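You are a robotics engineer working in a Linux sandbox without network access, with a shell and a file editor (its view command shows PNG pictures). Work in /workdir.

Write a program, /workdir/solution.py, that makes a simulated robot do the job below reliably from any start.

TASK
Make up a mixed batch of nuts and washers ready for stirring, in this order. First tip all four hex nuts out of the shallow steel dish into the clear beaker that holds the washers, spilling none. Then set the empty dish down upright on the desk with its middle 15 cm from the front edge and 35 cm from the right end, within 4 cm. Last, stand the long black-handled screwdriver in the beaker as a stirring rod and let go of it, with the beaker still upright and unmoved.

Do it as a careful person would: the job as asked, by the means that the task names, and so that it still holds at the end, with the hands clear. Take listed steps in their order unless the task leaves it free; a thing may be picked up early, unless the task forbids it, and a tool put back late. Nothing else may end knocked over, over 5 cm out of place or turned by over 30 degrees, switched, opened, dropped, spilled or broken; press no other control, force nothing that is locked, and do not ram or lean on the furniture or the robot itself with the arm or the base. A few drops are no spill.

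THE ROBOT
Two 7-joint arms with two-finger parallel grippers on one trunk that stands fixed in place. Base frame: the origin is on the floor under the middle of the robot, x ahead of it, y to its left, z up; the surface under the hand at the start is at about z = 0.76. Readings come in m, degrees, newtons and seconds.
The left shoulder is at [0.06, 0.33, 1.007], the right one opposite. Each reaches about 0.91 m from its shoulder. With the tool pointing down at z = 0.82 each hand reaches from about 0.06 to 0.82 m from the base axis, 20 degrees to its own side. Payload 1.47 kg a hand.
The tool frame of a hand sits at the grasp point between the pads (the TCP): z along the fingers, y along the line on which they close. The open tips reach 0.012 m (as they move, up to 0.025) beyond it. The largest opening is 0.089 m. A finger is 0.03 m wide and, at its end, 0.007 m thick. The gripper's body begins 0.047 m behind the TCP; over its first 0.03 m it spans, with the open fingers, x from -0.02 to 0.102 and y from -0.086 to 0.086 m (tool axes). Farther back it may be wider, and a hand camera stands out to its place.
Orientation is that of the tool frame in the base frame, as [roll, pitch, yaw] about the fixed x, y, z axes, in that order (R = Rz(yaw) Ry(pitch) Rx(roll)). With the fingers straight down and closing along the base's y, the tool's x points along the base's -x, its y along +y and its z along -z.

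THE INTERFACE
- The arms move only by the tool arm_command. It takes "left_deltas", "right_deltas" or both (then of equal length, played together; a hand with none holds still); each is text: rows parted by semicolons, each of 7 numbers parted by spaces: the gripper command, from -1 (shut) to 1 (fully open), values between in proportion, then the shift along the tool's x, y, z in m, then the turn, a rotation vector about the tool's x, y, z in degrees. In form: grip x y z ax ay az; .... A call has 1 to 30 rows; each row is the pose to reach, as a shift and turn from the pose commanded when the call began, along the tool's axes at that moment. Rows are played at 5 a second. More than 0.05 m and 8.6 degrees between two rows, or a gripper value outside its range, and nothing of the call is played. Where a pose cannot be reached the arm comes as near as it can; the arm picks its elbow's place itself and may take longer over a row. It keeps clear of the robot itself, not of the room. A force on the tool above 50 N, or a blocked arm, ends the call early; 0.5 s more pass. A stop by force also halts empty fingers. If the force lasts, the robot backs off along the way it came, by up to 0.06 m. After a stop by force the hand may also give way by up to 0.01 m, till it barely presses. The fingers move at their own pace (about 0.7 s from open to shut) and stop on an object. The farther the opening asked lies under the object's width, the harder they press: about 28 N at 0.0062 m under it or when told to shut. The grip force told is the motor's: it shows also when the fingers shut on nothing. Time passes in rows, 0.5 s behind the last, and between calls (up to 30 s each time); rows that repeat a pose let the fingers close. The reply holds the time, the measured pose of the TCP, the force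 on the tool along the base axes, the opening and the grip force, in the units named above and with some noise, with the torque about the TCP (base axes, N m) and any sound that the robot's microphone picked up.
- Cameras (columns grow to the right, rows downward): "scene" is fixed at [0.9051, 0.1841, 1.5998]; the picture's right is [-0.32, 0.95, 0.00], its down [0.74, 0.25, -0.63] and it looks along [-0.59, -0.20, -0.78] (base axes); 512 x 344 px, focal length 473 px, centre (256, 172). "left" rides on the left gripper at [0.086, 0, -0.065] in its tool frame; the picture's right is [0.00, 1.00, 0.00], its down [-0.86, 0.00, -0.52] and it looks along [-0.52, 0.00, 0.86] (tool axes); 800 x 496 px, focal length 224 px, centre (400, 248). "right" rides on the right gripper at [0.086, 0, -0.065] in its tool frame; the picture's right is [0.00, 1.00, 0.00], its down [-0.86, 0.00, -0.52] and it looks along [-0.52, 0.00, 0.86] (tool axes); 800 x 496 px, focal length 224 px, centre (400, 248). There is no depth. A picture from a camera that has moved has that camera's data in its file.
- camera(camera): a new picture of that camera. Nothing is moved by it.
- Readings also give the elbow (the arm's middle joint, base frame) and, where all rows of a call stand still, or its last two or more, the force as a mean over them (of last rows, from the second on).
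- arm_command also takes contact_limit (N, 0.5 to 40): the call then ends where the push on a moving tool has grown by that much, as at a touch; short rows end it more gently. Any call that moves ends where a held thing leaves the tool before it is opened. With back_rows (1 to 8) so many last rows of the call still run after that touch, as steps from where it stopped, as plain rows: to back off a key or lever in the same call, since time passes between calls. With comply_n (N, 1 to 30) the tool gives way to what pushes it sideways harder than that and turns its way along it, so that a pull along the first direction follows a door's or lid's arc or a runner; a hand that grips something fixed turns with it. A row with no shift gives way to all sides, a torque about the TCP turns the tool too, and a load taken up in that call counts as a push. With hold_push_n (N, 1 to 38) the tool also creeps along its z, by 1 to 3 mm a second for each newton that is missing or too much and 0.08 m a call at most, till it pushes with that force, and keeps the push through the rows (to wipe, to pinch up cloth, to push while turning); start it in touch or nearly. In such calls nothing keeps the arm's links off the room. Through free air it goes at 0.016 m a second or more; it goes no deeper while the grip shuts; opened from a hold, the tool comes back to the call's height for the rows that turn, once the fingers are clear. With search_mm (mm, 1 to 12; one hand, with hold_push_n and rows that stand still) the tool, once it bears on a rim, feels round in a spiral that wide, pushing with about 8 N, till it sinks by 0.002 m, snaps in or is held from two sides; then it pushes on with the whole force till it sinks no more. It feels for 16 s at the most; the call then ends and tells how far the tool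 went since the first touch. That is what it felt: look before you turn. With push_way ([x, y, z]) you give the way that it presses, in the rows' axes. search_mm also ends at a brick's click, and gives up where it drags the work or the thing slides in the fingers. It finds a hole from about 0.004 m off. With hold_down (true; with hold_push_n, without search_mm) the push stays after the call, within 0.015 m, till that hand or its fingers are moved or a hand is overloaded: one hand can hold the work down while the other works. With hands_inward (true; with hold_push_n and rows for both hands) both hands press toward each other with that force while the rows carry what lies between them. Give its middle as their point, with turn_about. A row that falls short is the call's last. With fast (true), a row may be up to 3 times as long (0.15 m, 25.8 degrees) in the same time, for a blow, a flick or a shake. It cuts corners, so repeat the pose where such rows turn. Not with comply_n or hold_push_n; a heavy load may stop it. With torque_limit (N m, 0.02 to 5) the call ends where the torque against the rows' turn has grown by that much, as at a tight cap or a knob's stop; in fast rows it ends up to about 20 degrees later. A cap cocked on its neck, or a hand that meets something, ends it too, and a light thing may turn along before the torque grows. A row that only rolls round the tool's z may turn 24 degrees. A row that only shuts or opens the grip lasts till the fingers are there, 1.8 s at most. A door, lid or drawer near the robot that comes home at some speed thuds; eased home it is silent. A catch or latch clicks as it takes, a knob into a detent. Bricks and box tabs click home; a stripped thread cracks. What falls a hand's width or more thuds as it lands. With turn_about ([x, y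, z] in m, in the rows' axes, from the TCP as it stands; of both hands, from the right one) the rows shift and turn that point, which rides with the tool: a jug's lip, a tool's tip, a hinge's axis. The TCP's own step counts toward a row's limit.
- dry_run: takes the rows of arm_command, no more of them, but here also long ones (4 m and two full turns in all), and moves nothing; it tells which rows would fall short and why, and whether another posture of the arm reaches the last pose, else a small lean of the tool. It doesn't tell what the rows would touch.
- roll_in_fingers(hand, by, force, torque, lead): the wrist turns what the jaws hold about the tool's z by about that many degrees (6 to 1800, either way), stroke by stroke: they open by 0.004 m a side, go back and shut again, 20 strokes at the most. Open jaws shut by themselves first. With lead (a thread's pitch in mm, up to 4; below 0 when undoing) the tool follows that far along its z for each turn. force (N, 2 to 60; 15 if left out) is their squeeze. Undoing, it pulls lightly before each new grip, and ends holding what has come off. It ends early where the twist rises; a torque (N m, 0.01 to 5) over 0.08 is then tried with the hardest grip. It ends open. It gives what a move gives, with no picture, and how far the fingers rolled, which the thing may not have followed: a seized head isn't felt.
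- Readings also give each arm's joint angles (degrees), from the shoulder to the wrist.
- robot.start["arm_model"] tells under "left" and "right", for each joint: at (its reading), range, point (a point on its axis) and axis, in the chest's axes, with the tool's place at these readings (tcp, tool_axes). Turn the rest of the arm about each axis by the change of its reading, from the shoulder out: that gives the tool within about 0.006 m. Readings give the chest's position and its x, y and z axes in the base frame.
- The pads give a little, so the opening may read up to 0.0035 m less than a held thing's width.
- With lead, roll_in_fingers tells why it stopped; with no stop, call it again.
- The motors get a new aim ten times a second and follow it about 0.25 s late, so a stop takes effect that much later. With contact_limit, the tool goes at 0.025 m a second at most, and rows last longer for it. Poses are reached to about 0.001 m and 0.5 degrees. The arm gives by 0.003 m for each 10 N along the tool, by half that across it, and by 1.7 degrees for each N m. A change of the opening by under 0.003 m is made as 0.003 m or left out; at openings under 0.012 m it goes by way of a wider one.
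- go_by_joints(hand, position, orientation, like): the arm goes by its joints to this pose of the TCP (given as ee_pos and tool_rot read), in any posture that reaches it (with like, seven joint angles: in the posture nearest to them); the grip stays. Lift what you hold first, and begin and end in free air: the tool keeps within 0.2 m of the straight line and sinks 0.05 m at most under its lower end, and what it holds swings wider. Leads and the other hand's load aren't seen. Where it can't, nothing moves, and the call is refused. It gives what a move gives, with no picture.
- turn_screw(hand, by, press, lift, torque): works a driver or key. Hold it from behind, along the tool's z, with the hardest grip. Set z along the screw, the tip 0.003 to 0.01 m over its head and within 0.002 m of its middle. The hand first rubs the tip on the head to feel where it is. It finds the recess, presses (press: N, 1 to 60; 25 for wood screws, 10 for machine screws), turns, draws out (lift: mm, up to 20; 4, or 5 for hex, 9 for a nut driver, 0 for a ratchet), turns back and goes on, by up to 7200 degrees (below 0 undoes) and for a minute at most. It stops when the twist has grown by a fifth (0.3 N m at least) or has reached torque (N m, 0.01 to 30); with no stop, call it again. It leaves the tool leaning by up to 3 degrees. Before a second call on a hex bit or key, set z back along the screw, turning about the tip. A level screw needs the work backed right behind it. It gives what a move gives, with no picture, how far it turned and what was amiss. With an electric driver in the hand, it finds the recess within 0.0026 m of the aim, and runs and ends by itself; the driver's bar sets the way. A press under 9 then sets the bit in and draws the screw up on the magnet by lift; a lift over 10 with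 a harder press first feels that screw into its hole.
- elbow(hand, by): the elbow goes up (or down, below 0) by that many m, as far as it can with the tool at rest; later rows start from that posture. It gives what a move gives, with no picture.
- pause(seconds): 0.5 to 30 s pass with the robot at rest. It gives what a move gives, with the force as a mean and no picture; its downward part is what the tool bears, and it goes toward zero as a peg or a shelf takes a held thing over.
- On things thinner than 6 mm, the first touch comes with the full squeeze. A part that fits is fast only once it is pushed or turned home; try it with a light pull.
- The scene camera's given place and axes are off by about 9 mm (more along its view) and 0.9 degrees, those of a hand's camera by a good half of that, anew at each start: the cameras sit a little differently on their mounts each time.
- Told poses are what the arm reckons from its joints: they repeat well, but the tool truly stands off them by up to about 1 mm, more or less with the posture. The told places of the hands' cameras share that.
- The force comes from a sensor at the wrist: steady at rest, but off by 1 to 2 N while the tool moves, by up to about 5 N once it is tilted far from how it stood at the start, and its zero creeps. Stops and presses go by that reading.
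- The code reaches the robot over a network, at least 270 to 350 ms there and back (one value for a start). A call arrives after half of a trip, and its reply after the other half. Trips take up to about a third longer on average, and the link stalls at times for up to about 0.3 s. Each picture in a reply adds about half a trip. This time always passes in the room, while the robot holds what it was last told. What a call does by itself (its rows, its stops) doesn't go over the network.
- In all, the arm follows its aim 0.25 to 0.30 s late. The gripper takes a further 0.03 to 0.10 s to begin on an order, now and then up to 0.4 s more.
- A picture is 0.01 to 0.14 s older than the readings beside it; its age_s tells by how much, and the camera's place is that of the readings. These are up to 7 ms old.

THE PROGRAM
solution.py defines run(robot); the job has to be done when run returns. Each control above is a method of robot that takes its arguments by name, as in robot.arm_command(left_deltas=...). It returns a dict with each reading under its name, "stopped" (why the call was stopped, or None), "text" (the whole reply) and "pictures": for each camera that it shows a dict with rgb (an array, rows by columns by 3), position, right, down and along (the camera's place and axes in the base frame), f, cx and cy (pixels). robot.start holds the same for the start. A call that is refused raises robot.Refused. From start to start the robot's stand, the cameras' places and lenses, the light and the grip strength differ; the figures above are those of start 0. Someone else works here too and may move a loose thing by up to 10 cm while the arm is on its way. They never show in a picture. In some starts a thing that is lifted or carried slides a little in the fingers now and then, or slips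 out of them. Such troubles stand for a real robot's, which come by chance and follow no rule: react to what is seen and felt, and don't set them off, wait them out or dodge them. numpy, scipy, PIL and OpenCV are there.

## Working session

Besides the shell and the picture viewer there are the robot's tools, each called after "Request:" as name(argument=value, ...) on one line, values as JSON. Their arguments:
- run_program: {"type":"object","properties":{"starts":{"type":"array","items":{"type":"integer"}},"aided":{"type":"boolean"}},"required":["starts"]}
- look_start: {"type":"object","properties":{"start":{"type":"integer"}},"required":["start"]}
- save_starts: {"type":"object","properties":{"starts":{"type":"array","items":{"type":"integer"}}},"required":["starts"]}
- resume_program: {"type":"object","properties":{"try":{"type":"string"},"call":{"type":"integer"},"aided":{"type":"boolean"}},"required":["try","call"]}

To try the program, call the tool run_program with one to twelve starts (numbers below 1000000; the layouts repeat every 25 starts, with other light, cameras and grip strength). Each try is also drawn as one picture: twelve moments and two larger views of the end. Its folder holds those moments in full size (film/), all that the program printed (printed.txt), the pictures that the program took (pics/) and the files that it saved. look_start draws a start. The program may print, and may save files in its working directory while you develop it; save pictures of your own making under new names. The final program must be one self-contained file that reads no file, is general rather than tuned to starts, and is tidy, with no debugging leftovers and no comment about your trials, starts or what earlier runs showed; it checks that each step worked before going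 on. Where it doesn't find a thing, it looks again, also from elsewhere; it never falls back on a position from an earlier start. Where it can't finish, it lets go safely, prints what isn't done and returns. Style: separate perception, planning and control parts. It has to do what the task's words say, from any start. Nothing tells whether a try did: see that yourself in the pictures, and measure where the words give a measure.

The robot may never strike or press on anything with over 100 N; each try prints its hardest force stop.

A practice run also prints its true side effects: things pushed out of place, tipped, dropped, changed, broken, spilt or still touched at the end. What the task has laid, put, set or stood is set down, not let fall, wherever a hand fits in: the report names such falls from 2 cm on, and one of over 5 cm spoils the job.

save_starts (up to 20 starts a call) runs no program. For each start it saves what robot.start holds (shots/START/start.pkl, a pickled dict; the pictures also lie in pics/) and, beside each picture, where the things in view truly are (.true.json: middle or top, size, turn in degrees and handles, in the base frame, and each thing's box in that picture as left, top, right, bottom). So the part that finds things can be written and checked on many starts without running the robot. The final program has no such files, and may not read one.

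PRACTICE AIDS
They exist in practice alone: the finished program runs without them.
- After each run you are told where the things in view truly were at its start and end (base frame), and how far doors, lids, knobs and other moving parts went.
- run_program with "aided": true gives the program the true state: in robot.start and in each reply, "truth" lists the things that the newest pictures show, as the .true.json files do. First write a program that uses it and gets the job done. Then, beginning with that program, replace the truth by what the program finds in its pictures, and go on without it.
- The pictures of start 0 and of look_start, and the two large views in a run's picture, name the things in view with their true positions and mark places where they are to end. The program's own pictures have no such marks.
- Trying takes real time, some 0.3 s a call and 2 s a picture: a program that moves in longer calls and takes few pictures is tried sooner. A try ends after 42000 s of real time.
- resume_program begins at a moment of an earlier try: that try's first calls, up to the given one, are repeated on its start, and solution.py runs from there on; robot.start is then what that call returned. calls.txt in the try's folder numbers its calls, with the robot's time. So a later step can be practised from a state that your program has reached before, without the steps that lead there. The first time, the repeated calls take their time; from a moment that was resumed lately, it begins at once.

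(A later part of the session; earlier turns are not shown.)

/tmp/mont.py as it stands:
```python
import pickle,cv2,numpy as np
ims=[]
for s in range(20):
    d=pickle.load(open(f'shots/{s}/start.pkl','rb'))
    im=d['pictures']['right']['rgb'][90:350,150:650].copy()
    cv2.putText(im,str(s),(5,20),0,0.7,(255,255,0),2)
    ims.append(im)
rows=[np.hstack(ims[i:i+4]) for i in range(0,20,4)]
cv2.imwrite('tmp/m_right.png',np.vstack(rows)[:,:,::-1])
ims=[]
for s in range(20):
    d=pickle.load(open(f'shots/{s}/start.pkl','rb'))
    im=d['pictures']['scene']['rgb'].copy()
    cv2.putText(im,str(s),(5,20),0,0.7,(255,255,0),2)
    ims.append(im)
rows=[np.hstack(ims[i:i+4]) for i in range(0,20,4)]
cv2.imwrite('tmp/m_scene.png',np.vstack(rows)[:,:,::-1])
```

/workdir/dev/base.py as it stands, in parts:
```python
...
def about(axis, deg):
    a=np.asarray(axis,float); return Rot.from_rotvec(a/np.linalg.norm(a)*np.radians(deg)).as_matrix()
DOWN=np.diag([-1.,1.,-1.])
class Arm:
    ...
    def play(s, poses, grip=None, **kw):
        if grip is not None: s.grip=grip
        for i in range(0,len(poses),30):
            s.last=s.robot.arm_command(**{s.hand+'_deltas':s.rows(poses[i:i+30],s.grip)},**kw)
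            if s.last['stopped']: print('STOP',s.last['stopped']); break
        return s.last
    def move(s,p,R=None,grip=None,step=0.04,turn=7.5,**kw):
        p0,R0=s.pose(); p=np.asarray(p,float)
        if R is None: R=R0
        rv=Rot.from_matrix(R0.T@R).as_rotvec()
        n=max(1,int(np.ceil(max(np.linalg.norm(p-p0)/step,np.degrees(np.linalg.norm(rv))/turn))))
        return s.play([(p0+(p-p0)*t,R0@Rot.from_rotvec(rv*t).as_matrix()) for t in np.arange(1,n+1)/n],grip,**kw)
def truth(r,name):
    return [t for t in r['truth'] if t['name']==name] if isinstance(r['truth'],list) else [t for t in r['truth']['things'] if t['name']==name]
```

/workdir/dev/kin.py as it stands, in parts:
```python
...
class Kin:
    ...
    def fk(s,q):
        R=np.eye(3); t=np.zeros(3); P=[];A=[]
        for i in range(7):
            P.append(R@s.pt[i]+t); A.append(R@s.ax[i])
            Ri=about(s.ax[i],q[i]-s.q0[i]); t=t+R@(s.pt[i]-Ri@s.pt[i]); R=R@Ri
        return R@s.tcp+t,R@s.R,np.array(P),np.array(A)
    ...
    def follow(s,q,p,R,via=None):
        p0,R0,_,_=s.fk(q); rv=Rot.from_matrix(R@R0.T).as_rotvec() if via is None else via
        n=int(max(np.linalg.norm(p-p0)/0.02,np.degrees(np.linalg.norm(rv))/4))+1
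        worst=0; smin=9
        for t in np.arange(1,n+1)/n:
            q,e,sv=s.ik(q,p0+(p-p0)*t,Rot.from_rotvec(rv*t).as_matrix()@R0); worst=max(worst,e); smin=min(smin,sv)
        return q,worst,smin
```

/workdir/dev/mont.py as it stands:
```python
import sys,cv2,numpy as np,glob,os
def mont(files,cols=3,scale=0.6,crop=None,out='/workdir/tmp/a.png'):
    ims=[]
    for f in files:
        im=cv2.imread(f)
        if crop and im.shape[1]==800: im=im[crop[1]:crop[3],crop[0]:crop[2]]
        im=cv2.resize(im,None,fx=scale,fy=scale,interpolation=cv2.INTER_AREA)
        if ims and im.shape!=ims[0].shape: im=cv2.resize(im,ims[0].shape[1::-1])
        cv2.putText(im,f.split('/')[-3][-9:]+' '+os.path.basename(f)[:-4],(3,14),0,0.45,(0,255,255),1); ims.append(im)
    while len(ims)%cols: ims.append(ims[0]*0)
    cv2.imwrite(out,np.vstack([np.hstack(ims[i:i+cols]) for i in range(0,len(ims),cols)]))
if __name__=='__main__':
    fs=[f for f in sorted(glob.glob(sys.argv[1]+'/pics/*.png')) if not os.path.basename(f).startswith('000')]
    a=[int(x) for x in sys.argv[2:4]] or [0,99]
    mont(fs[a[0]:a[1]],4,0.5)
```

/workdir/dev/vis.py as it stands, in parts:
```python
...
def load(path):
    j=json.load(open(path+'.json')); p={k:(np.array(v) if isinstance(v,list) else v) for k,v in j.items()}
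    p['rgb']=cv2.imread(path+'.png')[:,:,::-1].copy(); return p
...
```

View /workdir/tmp/a.png

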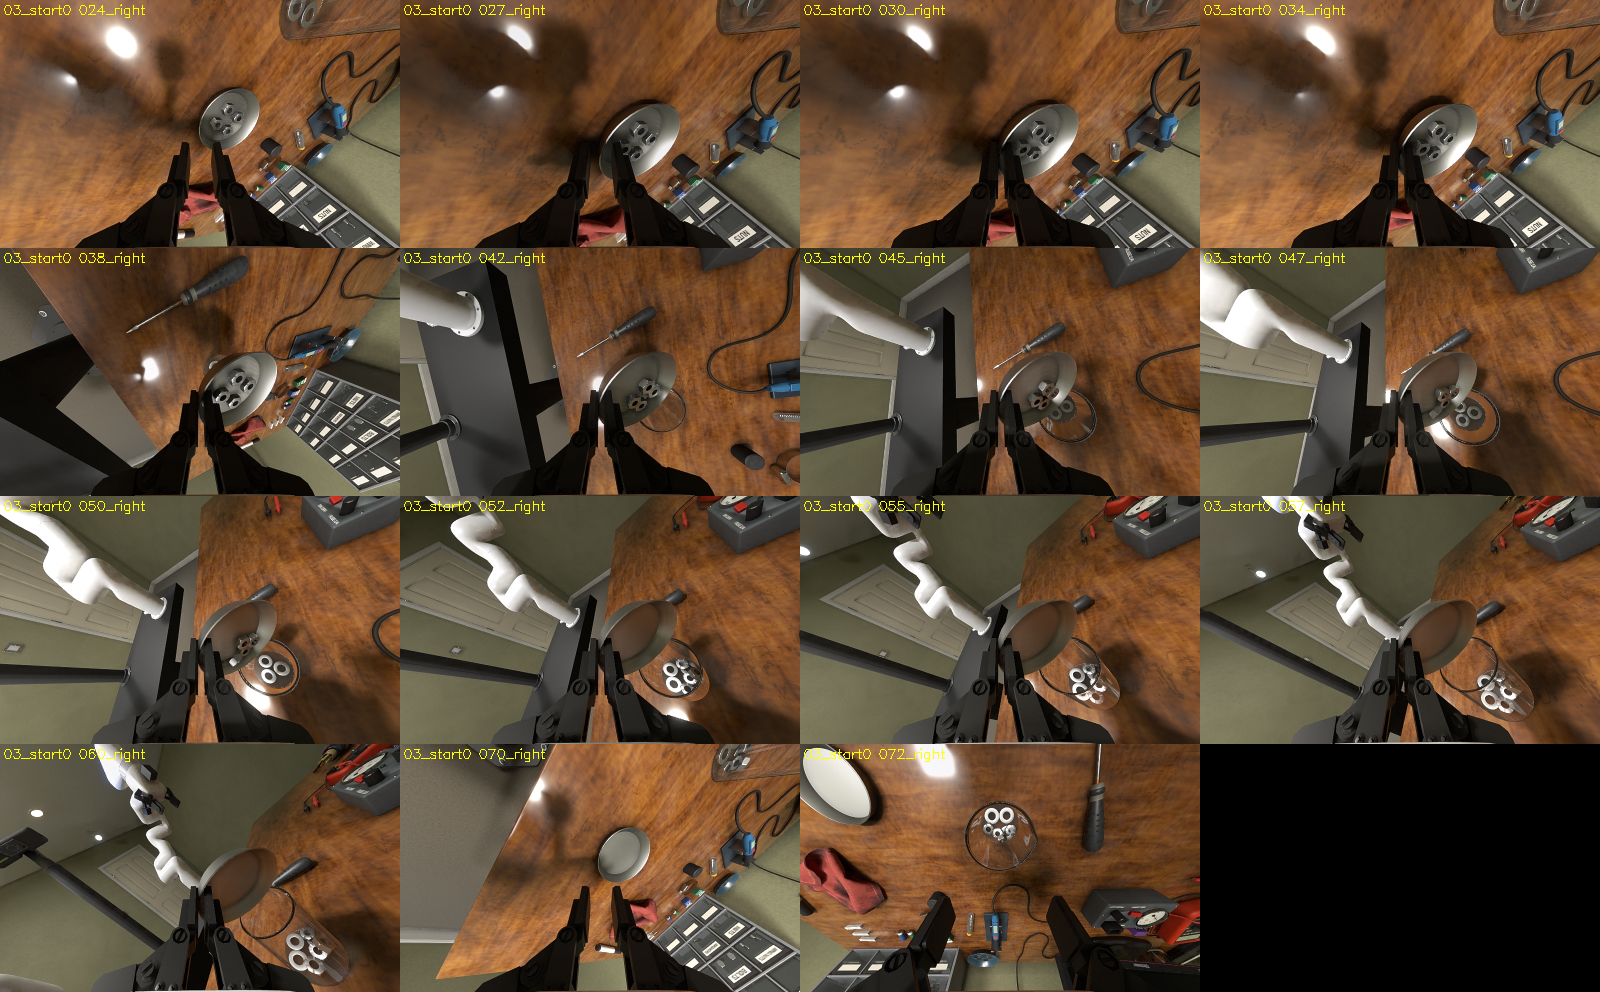

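```bash
cd /workdir/dev && cat > /tmp/k3.py <<'E'
import sys; sys.path.insert(0,'/workdir/dev')
from kin import *
np.set_printoptions(precision=2,suppress=True,linewidth=170)
st=pickle.load(open('/workdir/shots/0/start.pkl','rb'))
Z=np.array([0,0,1.])
K=Kin(st,'left')
def hd(a): return np.array([np.cos(np.radians(a)),np.sin(np.radians(a)),0])
def toolR(a,p):
    # x towards the butt at heading a, fingers pitched by p towards the tip
    R=np.c_[hd(a),np.cross(-Z,hd(a)),-Z]
    return about(np.cross(Z,hd(a)),p)@R
for sd,bk in [((0.522,0.12),(0.57,-0.02)),((0.472,0.17),(0.52,0.03)),((0.60,0.12),(0.62,-0.08))]:
  rad=np.degrees(np.arctan2(bk[1]-.33,bk[0]-.06)); print('radial',rad)
  for p in (0,20):
    g=np.r_[sd,0.785]+0.055*hd(19)
    q1,w0,sm=K.follow(K.q0,g+0.1*Z,toolR(19,0),via=Z*np.radians(199))
    q1,w1,sm=K.follow(q1,g,toolR(19,p)); print(' p',p,'grasp',q1.round(),'%.3f %.3f'%(w1,sm),toolR(19,p)[:,2])
    q1,w1,sm=K.follow(q1,g+0.15*Z,toolR(19,p))
    for rel in [45,0,-30,-60]:
        a=rad+rel; q=q1; w=0; smin=9
        for el,h in ((90,0.12),(90,0.0),(59,0)):
            R=toolR(a,p-el); d=np.cos(np.radians(el))*hd(a)+np.sin(np.radians(el))*Z
            tip=np.r_[bk,0.768+h]-0.025*hd(a)
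            q,w2,sm=K.follow(q,tip+0.155*d,R); w=max(w,w2); smin=min(smin,sm)
            if h: qg=q.copy()
        P=K.fk(q)[2]
        print('   ',rel,'err %.3f smin %.3f'%(w,smin),qg.round(),q.round(),'wrist',P[4],'elb',P[3])
E
python3 /tmp/k3.py
```

```text
radial -34.46081627137177
 p 0 grasp [ 47.  33. -29. 109.  22.  44.  25.] 0.000 0.107 [ 0.  0. -1.]
    45 err 0.000 smin 0.082 [  90.   16.  -37.  120. -102.   65.  138.] [ 66.  30. -30. 107. -80.  30. 121.] wrist [0.42 0.02 1.06] elb [0.16 0.17 1.24]
    0 err 0.021 smin 0.023 [  25.   -1.   12.  135. -171.   44.  174.] [  21.   28.   14.  101. -167.    8.  161.] wrist [0.49 0.07 1.09] elb [0.23 0.25 1.24]
    -30 err 0.000 smin 0.032 [  55.    6.  -36.  131.  126.   63. -143.] [  62.   29.  -34.  110.  113.   40. -121.] wrist [0.45 0.08 1.06] elb [0.17 0.18 1.24]
    -60 err 0.000 smin 0.077 [  31.   26.  -27.  106.  100.   95. -129.] [  48.   34.  -30.  101.   89.   68. -123.] wrist [0.52 0.12 1.06] elb [0.21 0.2  1.22]
 p 20 grasp [ 35.  43. -25.  88.  29.  72.  19.] 0.000 0.097 [-0.32 -0.11 -0.94]
    45 err 0.000 smin 0.082 [ 83.   9. -33. 117. -84.  52. 118.] [ 53.  27. -19. 104. -42.  30.  82.] wrist [0.45 0.03 1.09] elb [0.18 0.2  1.24]
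    0 err 0.007 smin 0.008 [ 121.   -4.  -87.  120. -172.   10.  168.] [ 172.  -36. -135.  106.  -70.   17.   50.] wrist [0.49 0.11 1.06] elb [0.26 0.32 1.22]
    -30 err 0.000 smin 0.067 [  46.    1.  -21.  124.  103.   38. -122.] [ 55.  28. -24. 104.  67.  30. -82.] wrist [0.46 0.05 1.09] elb [0.18 0.2  1.24]
    -60 err 0.000 smin 0.087 [  24.   18.  -14.  103.   79.   77. -118.] [  43.   30.  -16.   97.   59.   53. -102.] wrist [0.5  0.07 1.1 ] elb [0.21 0.21 1.24]
radial -33.11134196037203
 p 0 grasp [ 41.  21. -24. 125.  14.  37.  26.] 0.000 0.113 [ 0.  0. -1.]
    45 err 0.000 smin 0.102 [  56.    3.    3.  134. -104.   77.  138.] [ 41.  16.  -1. 122. -94.  43. 129.] wrist [0.38 0.06 1.07] elb [0.16 0.24 1.27]
    0 err 0.020 smin 0.018 [  43.  -15.   -8.  149. -174.   44.  174.] [ 168.  -22. -135.  119. -160.   16.  146.] wrist [0.44 0.13 1.08] elb [0.21 0.32 1.26]
    -30 err 0.000 smin 0.046 [115. -74. -95. 149. -34. -25. -49.] [ 143.  -48. -112.  135.  -10.  -18.  -47.] wrist [0.39 0.17 0.98] elb [0.27 0.43 1.19]
    -60 err 0.000 smin 0.061 [ 119.  -39. -103.  122.   67.   58. -129.] [ 150.  -33. -120.  119.   55.   34. -118.] wrist [0.46 0.17 1.06] elb [0.24 0.38 1.24]
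 p 20 grasp [ 32.  32. -22. 106.  24.  64.  16.] 0.000 0.114 [-0.32 -0.11 -0.94]
    45 err 0.000 smin 0.087 [ 53.  -4.   1. 130. -87.  59. 121.] [ 37.  15.  -3. 119. -59.  32.  95.] wrist [0.41 0.08 1.1 ] elb [0.16 0.26 1.28]
    0 err 0.000 smin 0.020 [ -8.  -9.  37. 154.  -9. -38.  11.] [ 51.  16. -13. 126.  40.  -1. -33.] wrist [0.37 0.08 1.05] elb [0.15 0.24 1.27]
    -30 err 0.000 smin 0.050 [  78.  -20.  -51.  137.   97.   25. -126.] [ 85.  25. -57. 119.  82.  36. -92.] wrist [0.41 0.08 1.09] elb [0.12 0.19 1.26]
    -60 err 0.000 smin 0.106 [  33.    7.  -27.  118.   78.   78. -122.] [  50.   19.  -25.  114.   62.   50. -107.] wrist [0.45 0.12 1.11] elb [0.17 0.24 1.27]
radial -36.20945681718606
 p 0 grasp [ 45.  48. -36.  87.  32.  56.  19.] 0.000 0.089 [ 0.  0. -1.]
    45 err 0.000 smin 0.085 [112.  85. -92. 110.  -6.  10.  90.] [ 85.  61. -62.  94.  -7.  14.  74.] wrist [ 0.44 -0.03  1.01] elb [0.13 0.07 1.13]
    0 err 0.000 smin 0.033 [ 55.  32. -24. 122.  -1. -62.  13.] [ 44.  42. -14. 101. -18. -23.  23.] wrist [0.48 0.06 0.97] elb [0.24 0.18 1.19]
    -30 err 0.000 smin 0.048 [  36.   18.  -14.  114.  127.   59. -140.] [  46.   39.  -15.   91.  102.   33. -113.] wrist [0.5  0.02 1.05] elb [0.22 0.18 1.2 ]
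    -60 err 0.000 smin 0.084 [  22.   37.  -11.   88.   99.   88. -124.] [  39.   46.  -18.   79.   83.   65. -114.] wrist [0.57 0.07 1.05] elb [0.26 0.19 1.18]
 p 20 grasp [ 28.  62. -29.  56.  35.  87.  20.] 0.000 0.058 [-0.32 -0.11 -0.94]
    45 err 0.000 smin 0.043 [109.  54. -81. 106. -21.  20.  83.] [ 66.  46. -37.  84.  -8.  31.  59.] wrist [ 0.48 -0.04  1.07] elb [0.19 0.12 1.18]
    0 err 0.000 smin 0.019 [ 12.  19.  31. 123.  15. -32. -20.] [ 52.  40. -18.  90.  32.  14. -22.] wrist [ 0.48 -0.01  1.05] elb [0.21 0.16 1.2 ]
    -30 err 0.000 smin 0.040 [  37.   14.  -10.  108.  102.   38. -117.] [ 50.  41. -20.  84.  60.  35. -72.] wrist [ 0.51 -0.    1.08] elb [0.22 0.17 1.2 ]
    -60 err 0.000 smin 0.037 [  21.   31.   -6.   84.   78.   74. -112.] [ 41.  45. -15.  73.  56.  58. -94.] wrist [0.56 0.02 1.1 ] elb [0.25 0.18 1.18]
```

```bash
cd /workdir && cat dev/base.py > solution.py; cat >> solution.py <<'E'
Z=np.array([0,0,1.])
def hd(a): return np.array([np.cos(np.radians(a)),np.sin(np.radians(a)),0])
S=np.radians(21)
def gripR(a):
    w=hd(a); z=-np.cos(S)*Z+np.sin(S)*w; y=(np.cos(S)*w+np.sin(S)*Z); return np.c_[np.cross(y,z),y,z]
def toolR(a,p):
    R=np.c_[hd(a),np.cross(-Z,hd(a)),-Z]
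    return about(np.cross(Z,hd(a)),p)@R
def gcmd(gap): return gap/0.0888*2-1
def run(robot):
    np.set_printoptions(precision=3,suppress=True)
    R=Arm(robot,'right'); L=Arm(robot,'left')
    seen={}
    def upd(r):
        for t in r['truth']:
            if t['name'] in ('fuse dish','lab beaker','flat screwdriver'):
                seen[t['name']]=t
    def show(A,tag,name):
        r=A.last; upd(r); h=A.hand; p,Q=A.pose(); t=seen[name]
        print(tag,r['time'],p,'F',r[h+'_force'],'gap',r[h+'_finger_gap'],np.round(r[h+'_joint angles']),'|',t['centre'],t['yaw'],t['tilt'],'inhand',Q.T@(np.array(t['centre'])-p)*1000,'bk',seen['lab beaker']['centre'],r.get('heard',''))
    def snap(c):
        r=robot.camera(camera=c); upd(r)
    C=lambda n: np.array(seen[n]['centre'])
    upd(robot.start); D='fuse dish'; B='lab beaker'; SD='flat screwdriver'
    L.move([0.36,0.30,1.15])
    a=40; w=hd(a); G=gripR(a); reach=0.0245
    for k in range(3):
        dish=C(D); tip=np.r_[dish[:2],0.76]-0.0455*w+0.007*Z
        R.move(tip-G[:,2]*(reach+0.05),G,grip=gcmd(0.022)); snap('right'); show(R,'pre',D)
        if np.linalg.norm(C(D)-dish)>0.002: print('MOVED dish'); continue
        R.move(tip-G[:,2]*reach,G,step=0.004,contact_limit=4); show(R,'down',D)
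        if np.linalg.norm(C(D)-dish)>0.004: print('MOVED dish late'); R.move(R.pose()[0]-0.05*G[:,2]); continue
        break
    R.move(R.pose()[0],G,grip=-1); show(R,'shut',D)
    tcp_in_dish=R.pose()[0]-np.r_[C(D)[:2],0.76]
    R.move(R.pose()[0]+0.02*Z,G,step=0.005); show(R,'lift',D)
    R.move(R.pose()[0]+0.11*Z,G,step=0.015); show(R,'up',D)
    for k in range(3):
        bk=C(B)-[0,0.002,0]
        rad=np.degrees(np.arctan2(bk[1]+.33,bk[0]-.06)); az=rad-90; u=hd(az); Y=about(Z,az+45-a)
        ax=np.cross(Z,u)
        def pose(phi,h):
            Rr=about(ax,phi); lip=np.r_[bk[:2],0.855+h]-0.008*u
            return lip+Rr@(Y@tcp_in_dish-0.05*u-0.019*Z), Rr@Y@G
        R.move(*pose(0,0.035),step=0.015,turn=4); show(R,'over',D)
        if np.linalg.norm(C(B)-[0,0.002,0]-bk)<0.003: break
        print('MOVED beaker')
    R.move(*pose(20,0.025),turn=3); 
    for phi,h in [(40,0.015),(60,0.007),(75,0.003),(90,0),(110,0)]:
        R.move(*pose(phi,h),turn=1.0 if 60<phi<100 else 2); show(R,'phi %d'%phi,D)
    R.play([pose(p,0.0+0.035*(110-p)/110) for p in range(105,-1,-7)]); show(R,'back',D)
    goal=np.r_[np.array(truth(robot.start,'desk front')[0]['top'][:2])+[0.02,-0.45],0.76]
    R.move(goal+Y@tcp_in_dish+0.13*Z,Y@G,step=0.02); show(R,'carry',D); R.move(goal+Y@tcp_in_dish+0.01*Z,Y@G,step=0.02); show(R,'low',D)
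    R.move(goal+Y@tcp_in_dish-0.005*Z,Y@G,step=0.001,contact_limit=2); show(R,'set',D)
    R.move(R.pose()[0],Y@G,grip=gcmd(0.022)); R.move(R.pose()[0]-0.08*(Y@G)[:,2],step=0.01); show(R,'free',D)
    R.move(C(B)+[-0.02,-0.22,0.2],DOWN,grip=1)
    p0=L.pose()[0]
    L.play([(p0+(np.r_[C(SD)[:2],0.98]-p0)*t,about(Z,199*t)@DOWN) for t in np.arange(1,29)/28]); snap('left')
    for k in range(3):
        sd=C(SD); a=seen[SD]['yaw']+90; G=toolR(a,20)
        g=np.r_[sd[:2],0.772]+0.055*hd(a); tcp=g-0.016*G[:,2]+0.002*Z
        L.move(tcp+0.06*Z,G,grip=gcmd(0.055)); show(L,'pre',SD)
        if np.linalg.norm(C(SD)-sd)>0.002: print('MOVED sd'); continue
        L.move(tcp,G,step=0.004,contact_limit=4); show(L,'down',SD)
        if np.linalg.norm(C(SD)-sd)>0.004: print('MOVED sd late'); L.move(L.pose()[0]+0.06*Z); continue
        break
    L.move(L.pose()[0],G,grip=-1); show(L,'shut',SD); snap('left')
    p,Q=L.pose(); axis=np.cos(.05)*hd(a)+np.sin(.05)*Z; tip_t=Q.T@(C(SD)-0.097*axis-p); print('tip_t',tip_t)
    L.move(p+0.02*Z,step=0.005); L.last=robot.pause(seconds=0.5); show(L,'lift',SD)
    L.move(p+0.14*Z,step=0.02); show(L,'up',SD)
    bk=C(B)-[0,0.002,0]; a=np.degrees(np.arctan2(bk[1]-.33,bk[0]-.06))+45
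    def sp(lean,off,z):
        Q=toolR(a,20-87+lean); return np.r_[bk[:2],z]-off*hd(a)-Q@tip_t,Q
    L.move(*sp(15,0.0,0.885),step=0.02,turn=5); show(L,'over',SD); snap('left'); snap('right'); show(L,'over',SD)
    if np.linalg.norm(C(B)-[0,0.002,0]-bk)>0.003: print('MOVED beaker'); bk=C(B)-[0,0.002,0]; L.move(*sp(15,0.0,0.885),step=0.02,turn=5)
    L.move(*sp(15,0.02,0.84),step=0.01); 
    L.move(*sp(22,0.025,0.80),step=0.01); show(L,'in',SD)
    L.move(*sp(22,0.025,0.755),step=0.002,contact_limit=1.5); show(L,'touch',SD)
    p,Q=L.pose(); zt=(p+Q@tip_t)[2]; print('tipz',zt)
    L.move(*sp(26,0.025,zt+0.001),turn=1); show(L,'lean',SD); snap('left'); snap('right')
    p,Q=L.pose(); g0=gcmd(L.last['left_finger_gap'])
    L.move(p,Q,grip=gcmd(0.035)); L.last=robot.pause(seconds=1); show(L,'open',SD)
    L.move(p,Q,grip=gcmd(0.07));  L.move(p-0.08*Q[:,2],Q,step=0.01); show(L,'away',SD); snap('left');snap('right')
E
```

```text
(no output)
```

Request:
run_program(starts=[0], aided=true)

```text
start 0: the program ran to its end; ended at 105 s after 45 calls; force stops 0; side effects: none; picture: runs/004_start0/film.png
truly, at the start (base frame, m): fuse dish middle [0.54, -0.13, 0.77], turned -90.0 degrees; lab beaker middle [0.52, 0.032, 0.807], turned -90.0 degrees; nut middle [0.527, -0.117, 0.768], turned -90.0 degrees; nut middle [0.527, -0.143, 0.768], turned -90.0 degrees; nut middle [0.553, -0.117, 0.768], turned -90.0 degrees; nut middle [0.553, -0.143, 0.768], turned -90.0 degrees; desk front top [0.45, 0.25, 0.76], turned -90.0 degrees; flat screwdriver middle [0.472, 0.17, 0.769], turned -71.0 degrees
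truly, at the end (base frame, m): fuse dish middle [0.472, -0.199, 0.77], turned -137.0 degrees; lab beaker middle [0.52, 0.032, 0.807], turned -90.0 degrees; nut middle [0.499, 0.038, 0.774], turned 98.0 degrees; nut middle [0.511, 0.027, 0.775], turned -128.0 degrees; nut middle [0.535, 0.032, 0.771], turned -96.0 degrees; nut middle [0.52, 0.014, 0.77], turned 93.0 degrees; desk front top [0.45, 0.25, 0.76], turned -90.0 degrees; flat screwdriver middle [0.538, 0.034, 0.85], turned -62.0 degrees; washer middle [0.507, 0.019, 0.765], turned -90.0 degrees; washer middle [0.511, 0.047, 0.765], turned -93.0 degrees; washer middle [0.532, 0.035, 0.765], turned -87.0 degrees; new sender float middle [0.69, -0.12, 0.775], turned -90.0 degrees; shop rag middle [0.658, -0.321, 0.771], its own corners [[0.685, -0.317, 0.761], [0.753, -0.374, 0.761], [0.65, -0.367, 0.771], [0.59, -0.3, 0.761]], 52% lying open; soldering iron power key middle [0.792, 0.019, 0.809], slid to -0.0 (shut 0.0, open 0.001); soldering iron middle [0.821, 0.02, 0.8], turned 0.0 degrees; fuse holder cap middle [0.692, 0.278, 0.821], turned -90.0 degrees
truly, parts that move: soldering iron power key slides from 0 (shut) to 1 (open) mm: -0 at the start, -0 to -0 on the way, -0 at the end; tester switch turns from -10 (shut) to 10 (open) degrees: -10 at the start, -10 to -10 on the way, -10 at the end
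.032, 0.807] 
pre 68.5 [0.53  0.189 0.849] F [0.4, -0.6, 0.5] gap 0.0548 [ 23.  25. -13. 103.  16.  71.  22.] | [0.472, 0.17, 0.769] -71.0 93 inhand [-30.654  -0.493  96.374] bk [0.521, 0.032, 0.807] 
down 72.6 [0.529 0.19  0.789] F [0.3, -0.3, -0.2] gap 0.0548 [ 23.  31. -12. 105.  18.  63.  20.] | [0.472, 0.17, 0.769] -71.0 93 inhand [-49.643   0.085  39.028] bk [0.521, 0.032, 0.807] 
shut 74.2 [0.529 0.19  0.789] F [-0.1, -0.5, 0.8] gap 0.026 [ 22.  31. -12. 105.  18.  64.  20.] | [0.472, 0.17, 0.77] -70.0 93 inhand [-49.68    0.36   39.169] bk [0.521, 0.032, 0.807] 
tip_t [-0.139  0.     0.077]
lift 78.2 [0.528 0.19  0.809] F [0.2, -0.3, -0.8] gap 0.026 [ 22.  29. -12. 104.  17.  66.  21.] | [0.471, 0.17, 0.789] -70.0 93 inhand [-50.165   0.449  39.775] bk [0.521, 0.032, 0.807] 
up 80.5 [0.528 0.19  0.929] F [0.2, -0.1, -1.0] gap 0.026 [ 22.  20. -12.  97.  14.  82.  25.] | [0.471, 0.17, 0.909] -70.0 93 inhand [-49.753   0.324  40.055] bk [0.521, 0.032, 0.807] 
over 84.4 [0.545 0.035 1.042] F [-0.3, -0.3, -0.9] gap 0.026 [ 41.  -1.   2. 120. -64.  45.  96.] | [0.545, 0.035, 0.979] -64.0 166 inhand [-49.951  -0.02   39.045] bk [0.521, 0.032, 0.807] 
over 84.4 [0.545 0.035 1.042] F [-0.3, -0.3, -0.9] gap 0.026 [ 41.  -1.   2. 120. -64.  45.  96.] | [0.545, 0.035, 0.979] -64.0 166 inhand [-49.951  -0.02   39.045] bk [0.521, 0.032, 0.807] 
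in 89.3 [0.539 0.035 0.953] F [-0.3, -0.3, -0.9] gap 0.026 [ 39.   6.   1. 123. -64.  38. 100.] | [0.532, 0.033, 0.89] -64.0 158 inhand [-49.833  -0.192  39.281] bk [0.521, 0.032, 0.807] 
STOP stopped in row 19 (left hand): the force on the tool changed by as much as was asked; the commanded pose now lies on the row's line, as far along as the tool got
touch 93.9 [0.539 0.034 0.92 ] F [-0.1, -0.3, 0.2] gap 0.026 [ 39.   9.   1. 124. -69.  36. 106.] | [0.532, 0.032, 0.857] -64.0 158 inhand [-49.826   0.26   39.573] bk [0.52, 0.032, 0.807] 
tipz 0.7674114432375204
lean 95.6 [0.55  0.037 0.918] F [-0.1, -0.4, -0.7] gap 0.026 [ 37.  10.   1. 122. -62.  35.  99.] | [0.538, 0.035, 0.856] -65.0 154 inhand [-49.845  -0.551  39.006] bk [0.52, 0.032, 0.807] 
open 99.8 [0.55  0.037 0.918] F [-0.5, -0.2, -0.1] gap 0.0348 [ 37.  10.   1. 122. -62.  35.  99.] | [0.538, 0.034, 0.85] -62.0 152 inhand [-54.147   0.325  43.476] bk [0.52, 0.032, 0.807] 
away 103.7 [0.497 0.025 0.978] F [-0.5, 0.2, 0.0] gap 0.0696 [ 40.  -1.   5. 126. -54.  43.  93.] | [0.538, 0.034, 0.85] -62.0 152 inhand [-53.095  -0.18  123.736] bk [0.52, 0.032, 0.807]
```

View /workdir/runs/004_start0/film.png

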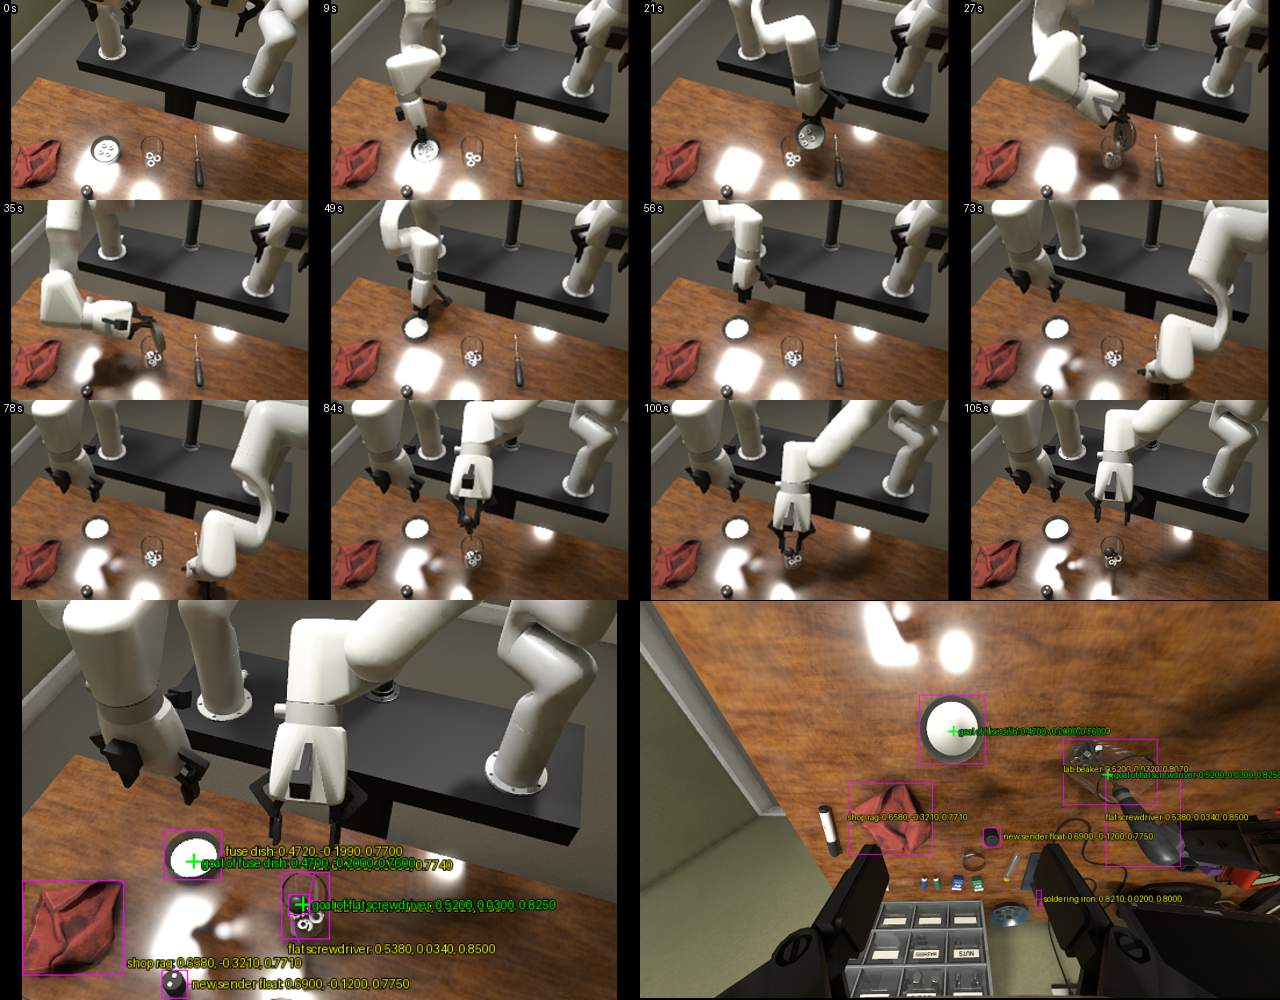

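```bash
cd /workdir && python3 - <<'E'
import sys,glob; sys.path.insert(0,'dev')
from mont import *
fs=sorted(glob.glob('runs/004_start0/pics/*.png'))[4:]
mont(fs,3,0.7)
E
```

```text
(no output)
```

View /workdir/tmp/a.png

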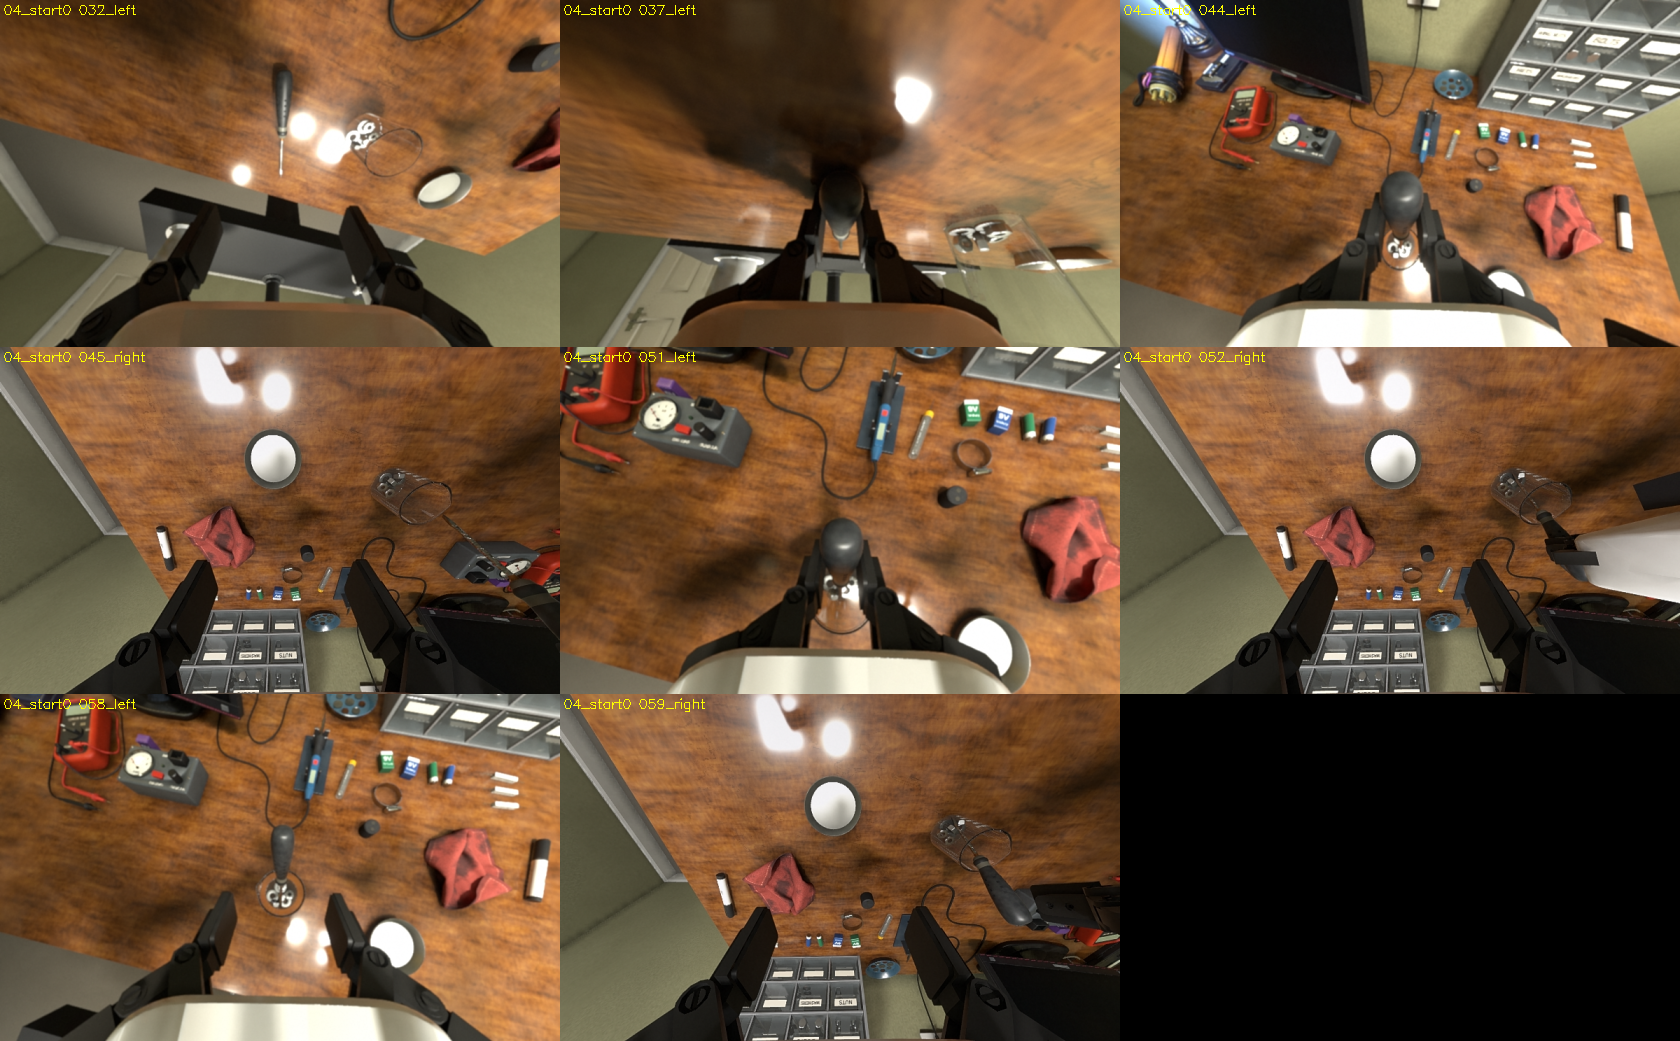

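```bash
cd /workdir && cp solution.py dev/aided1.py
```

```text
(no output)
```

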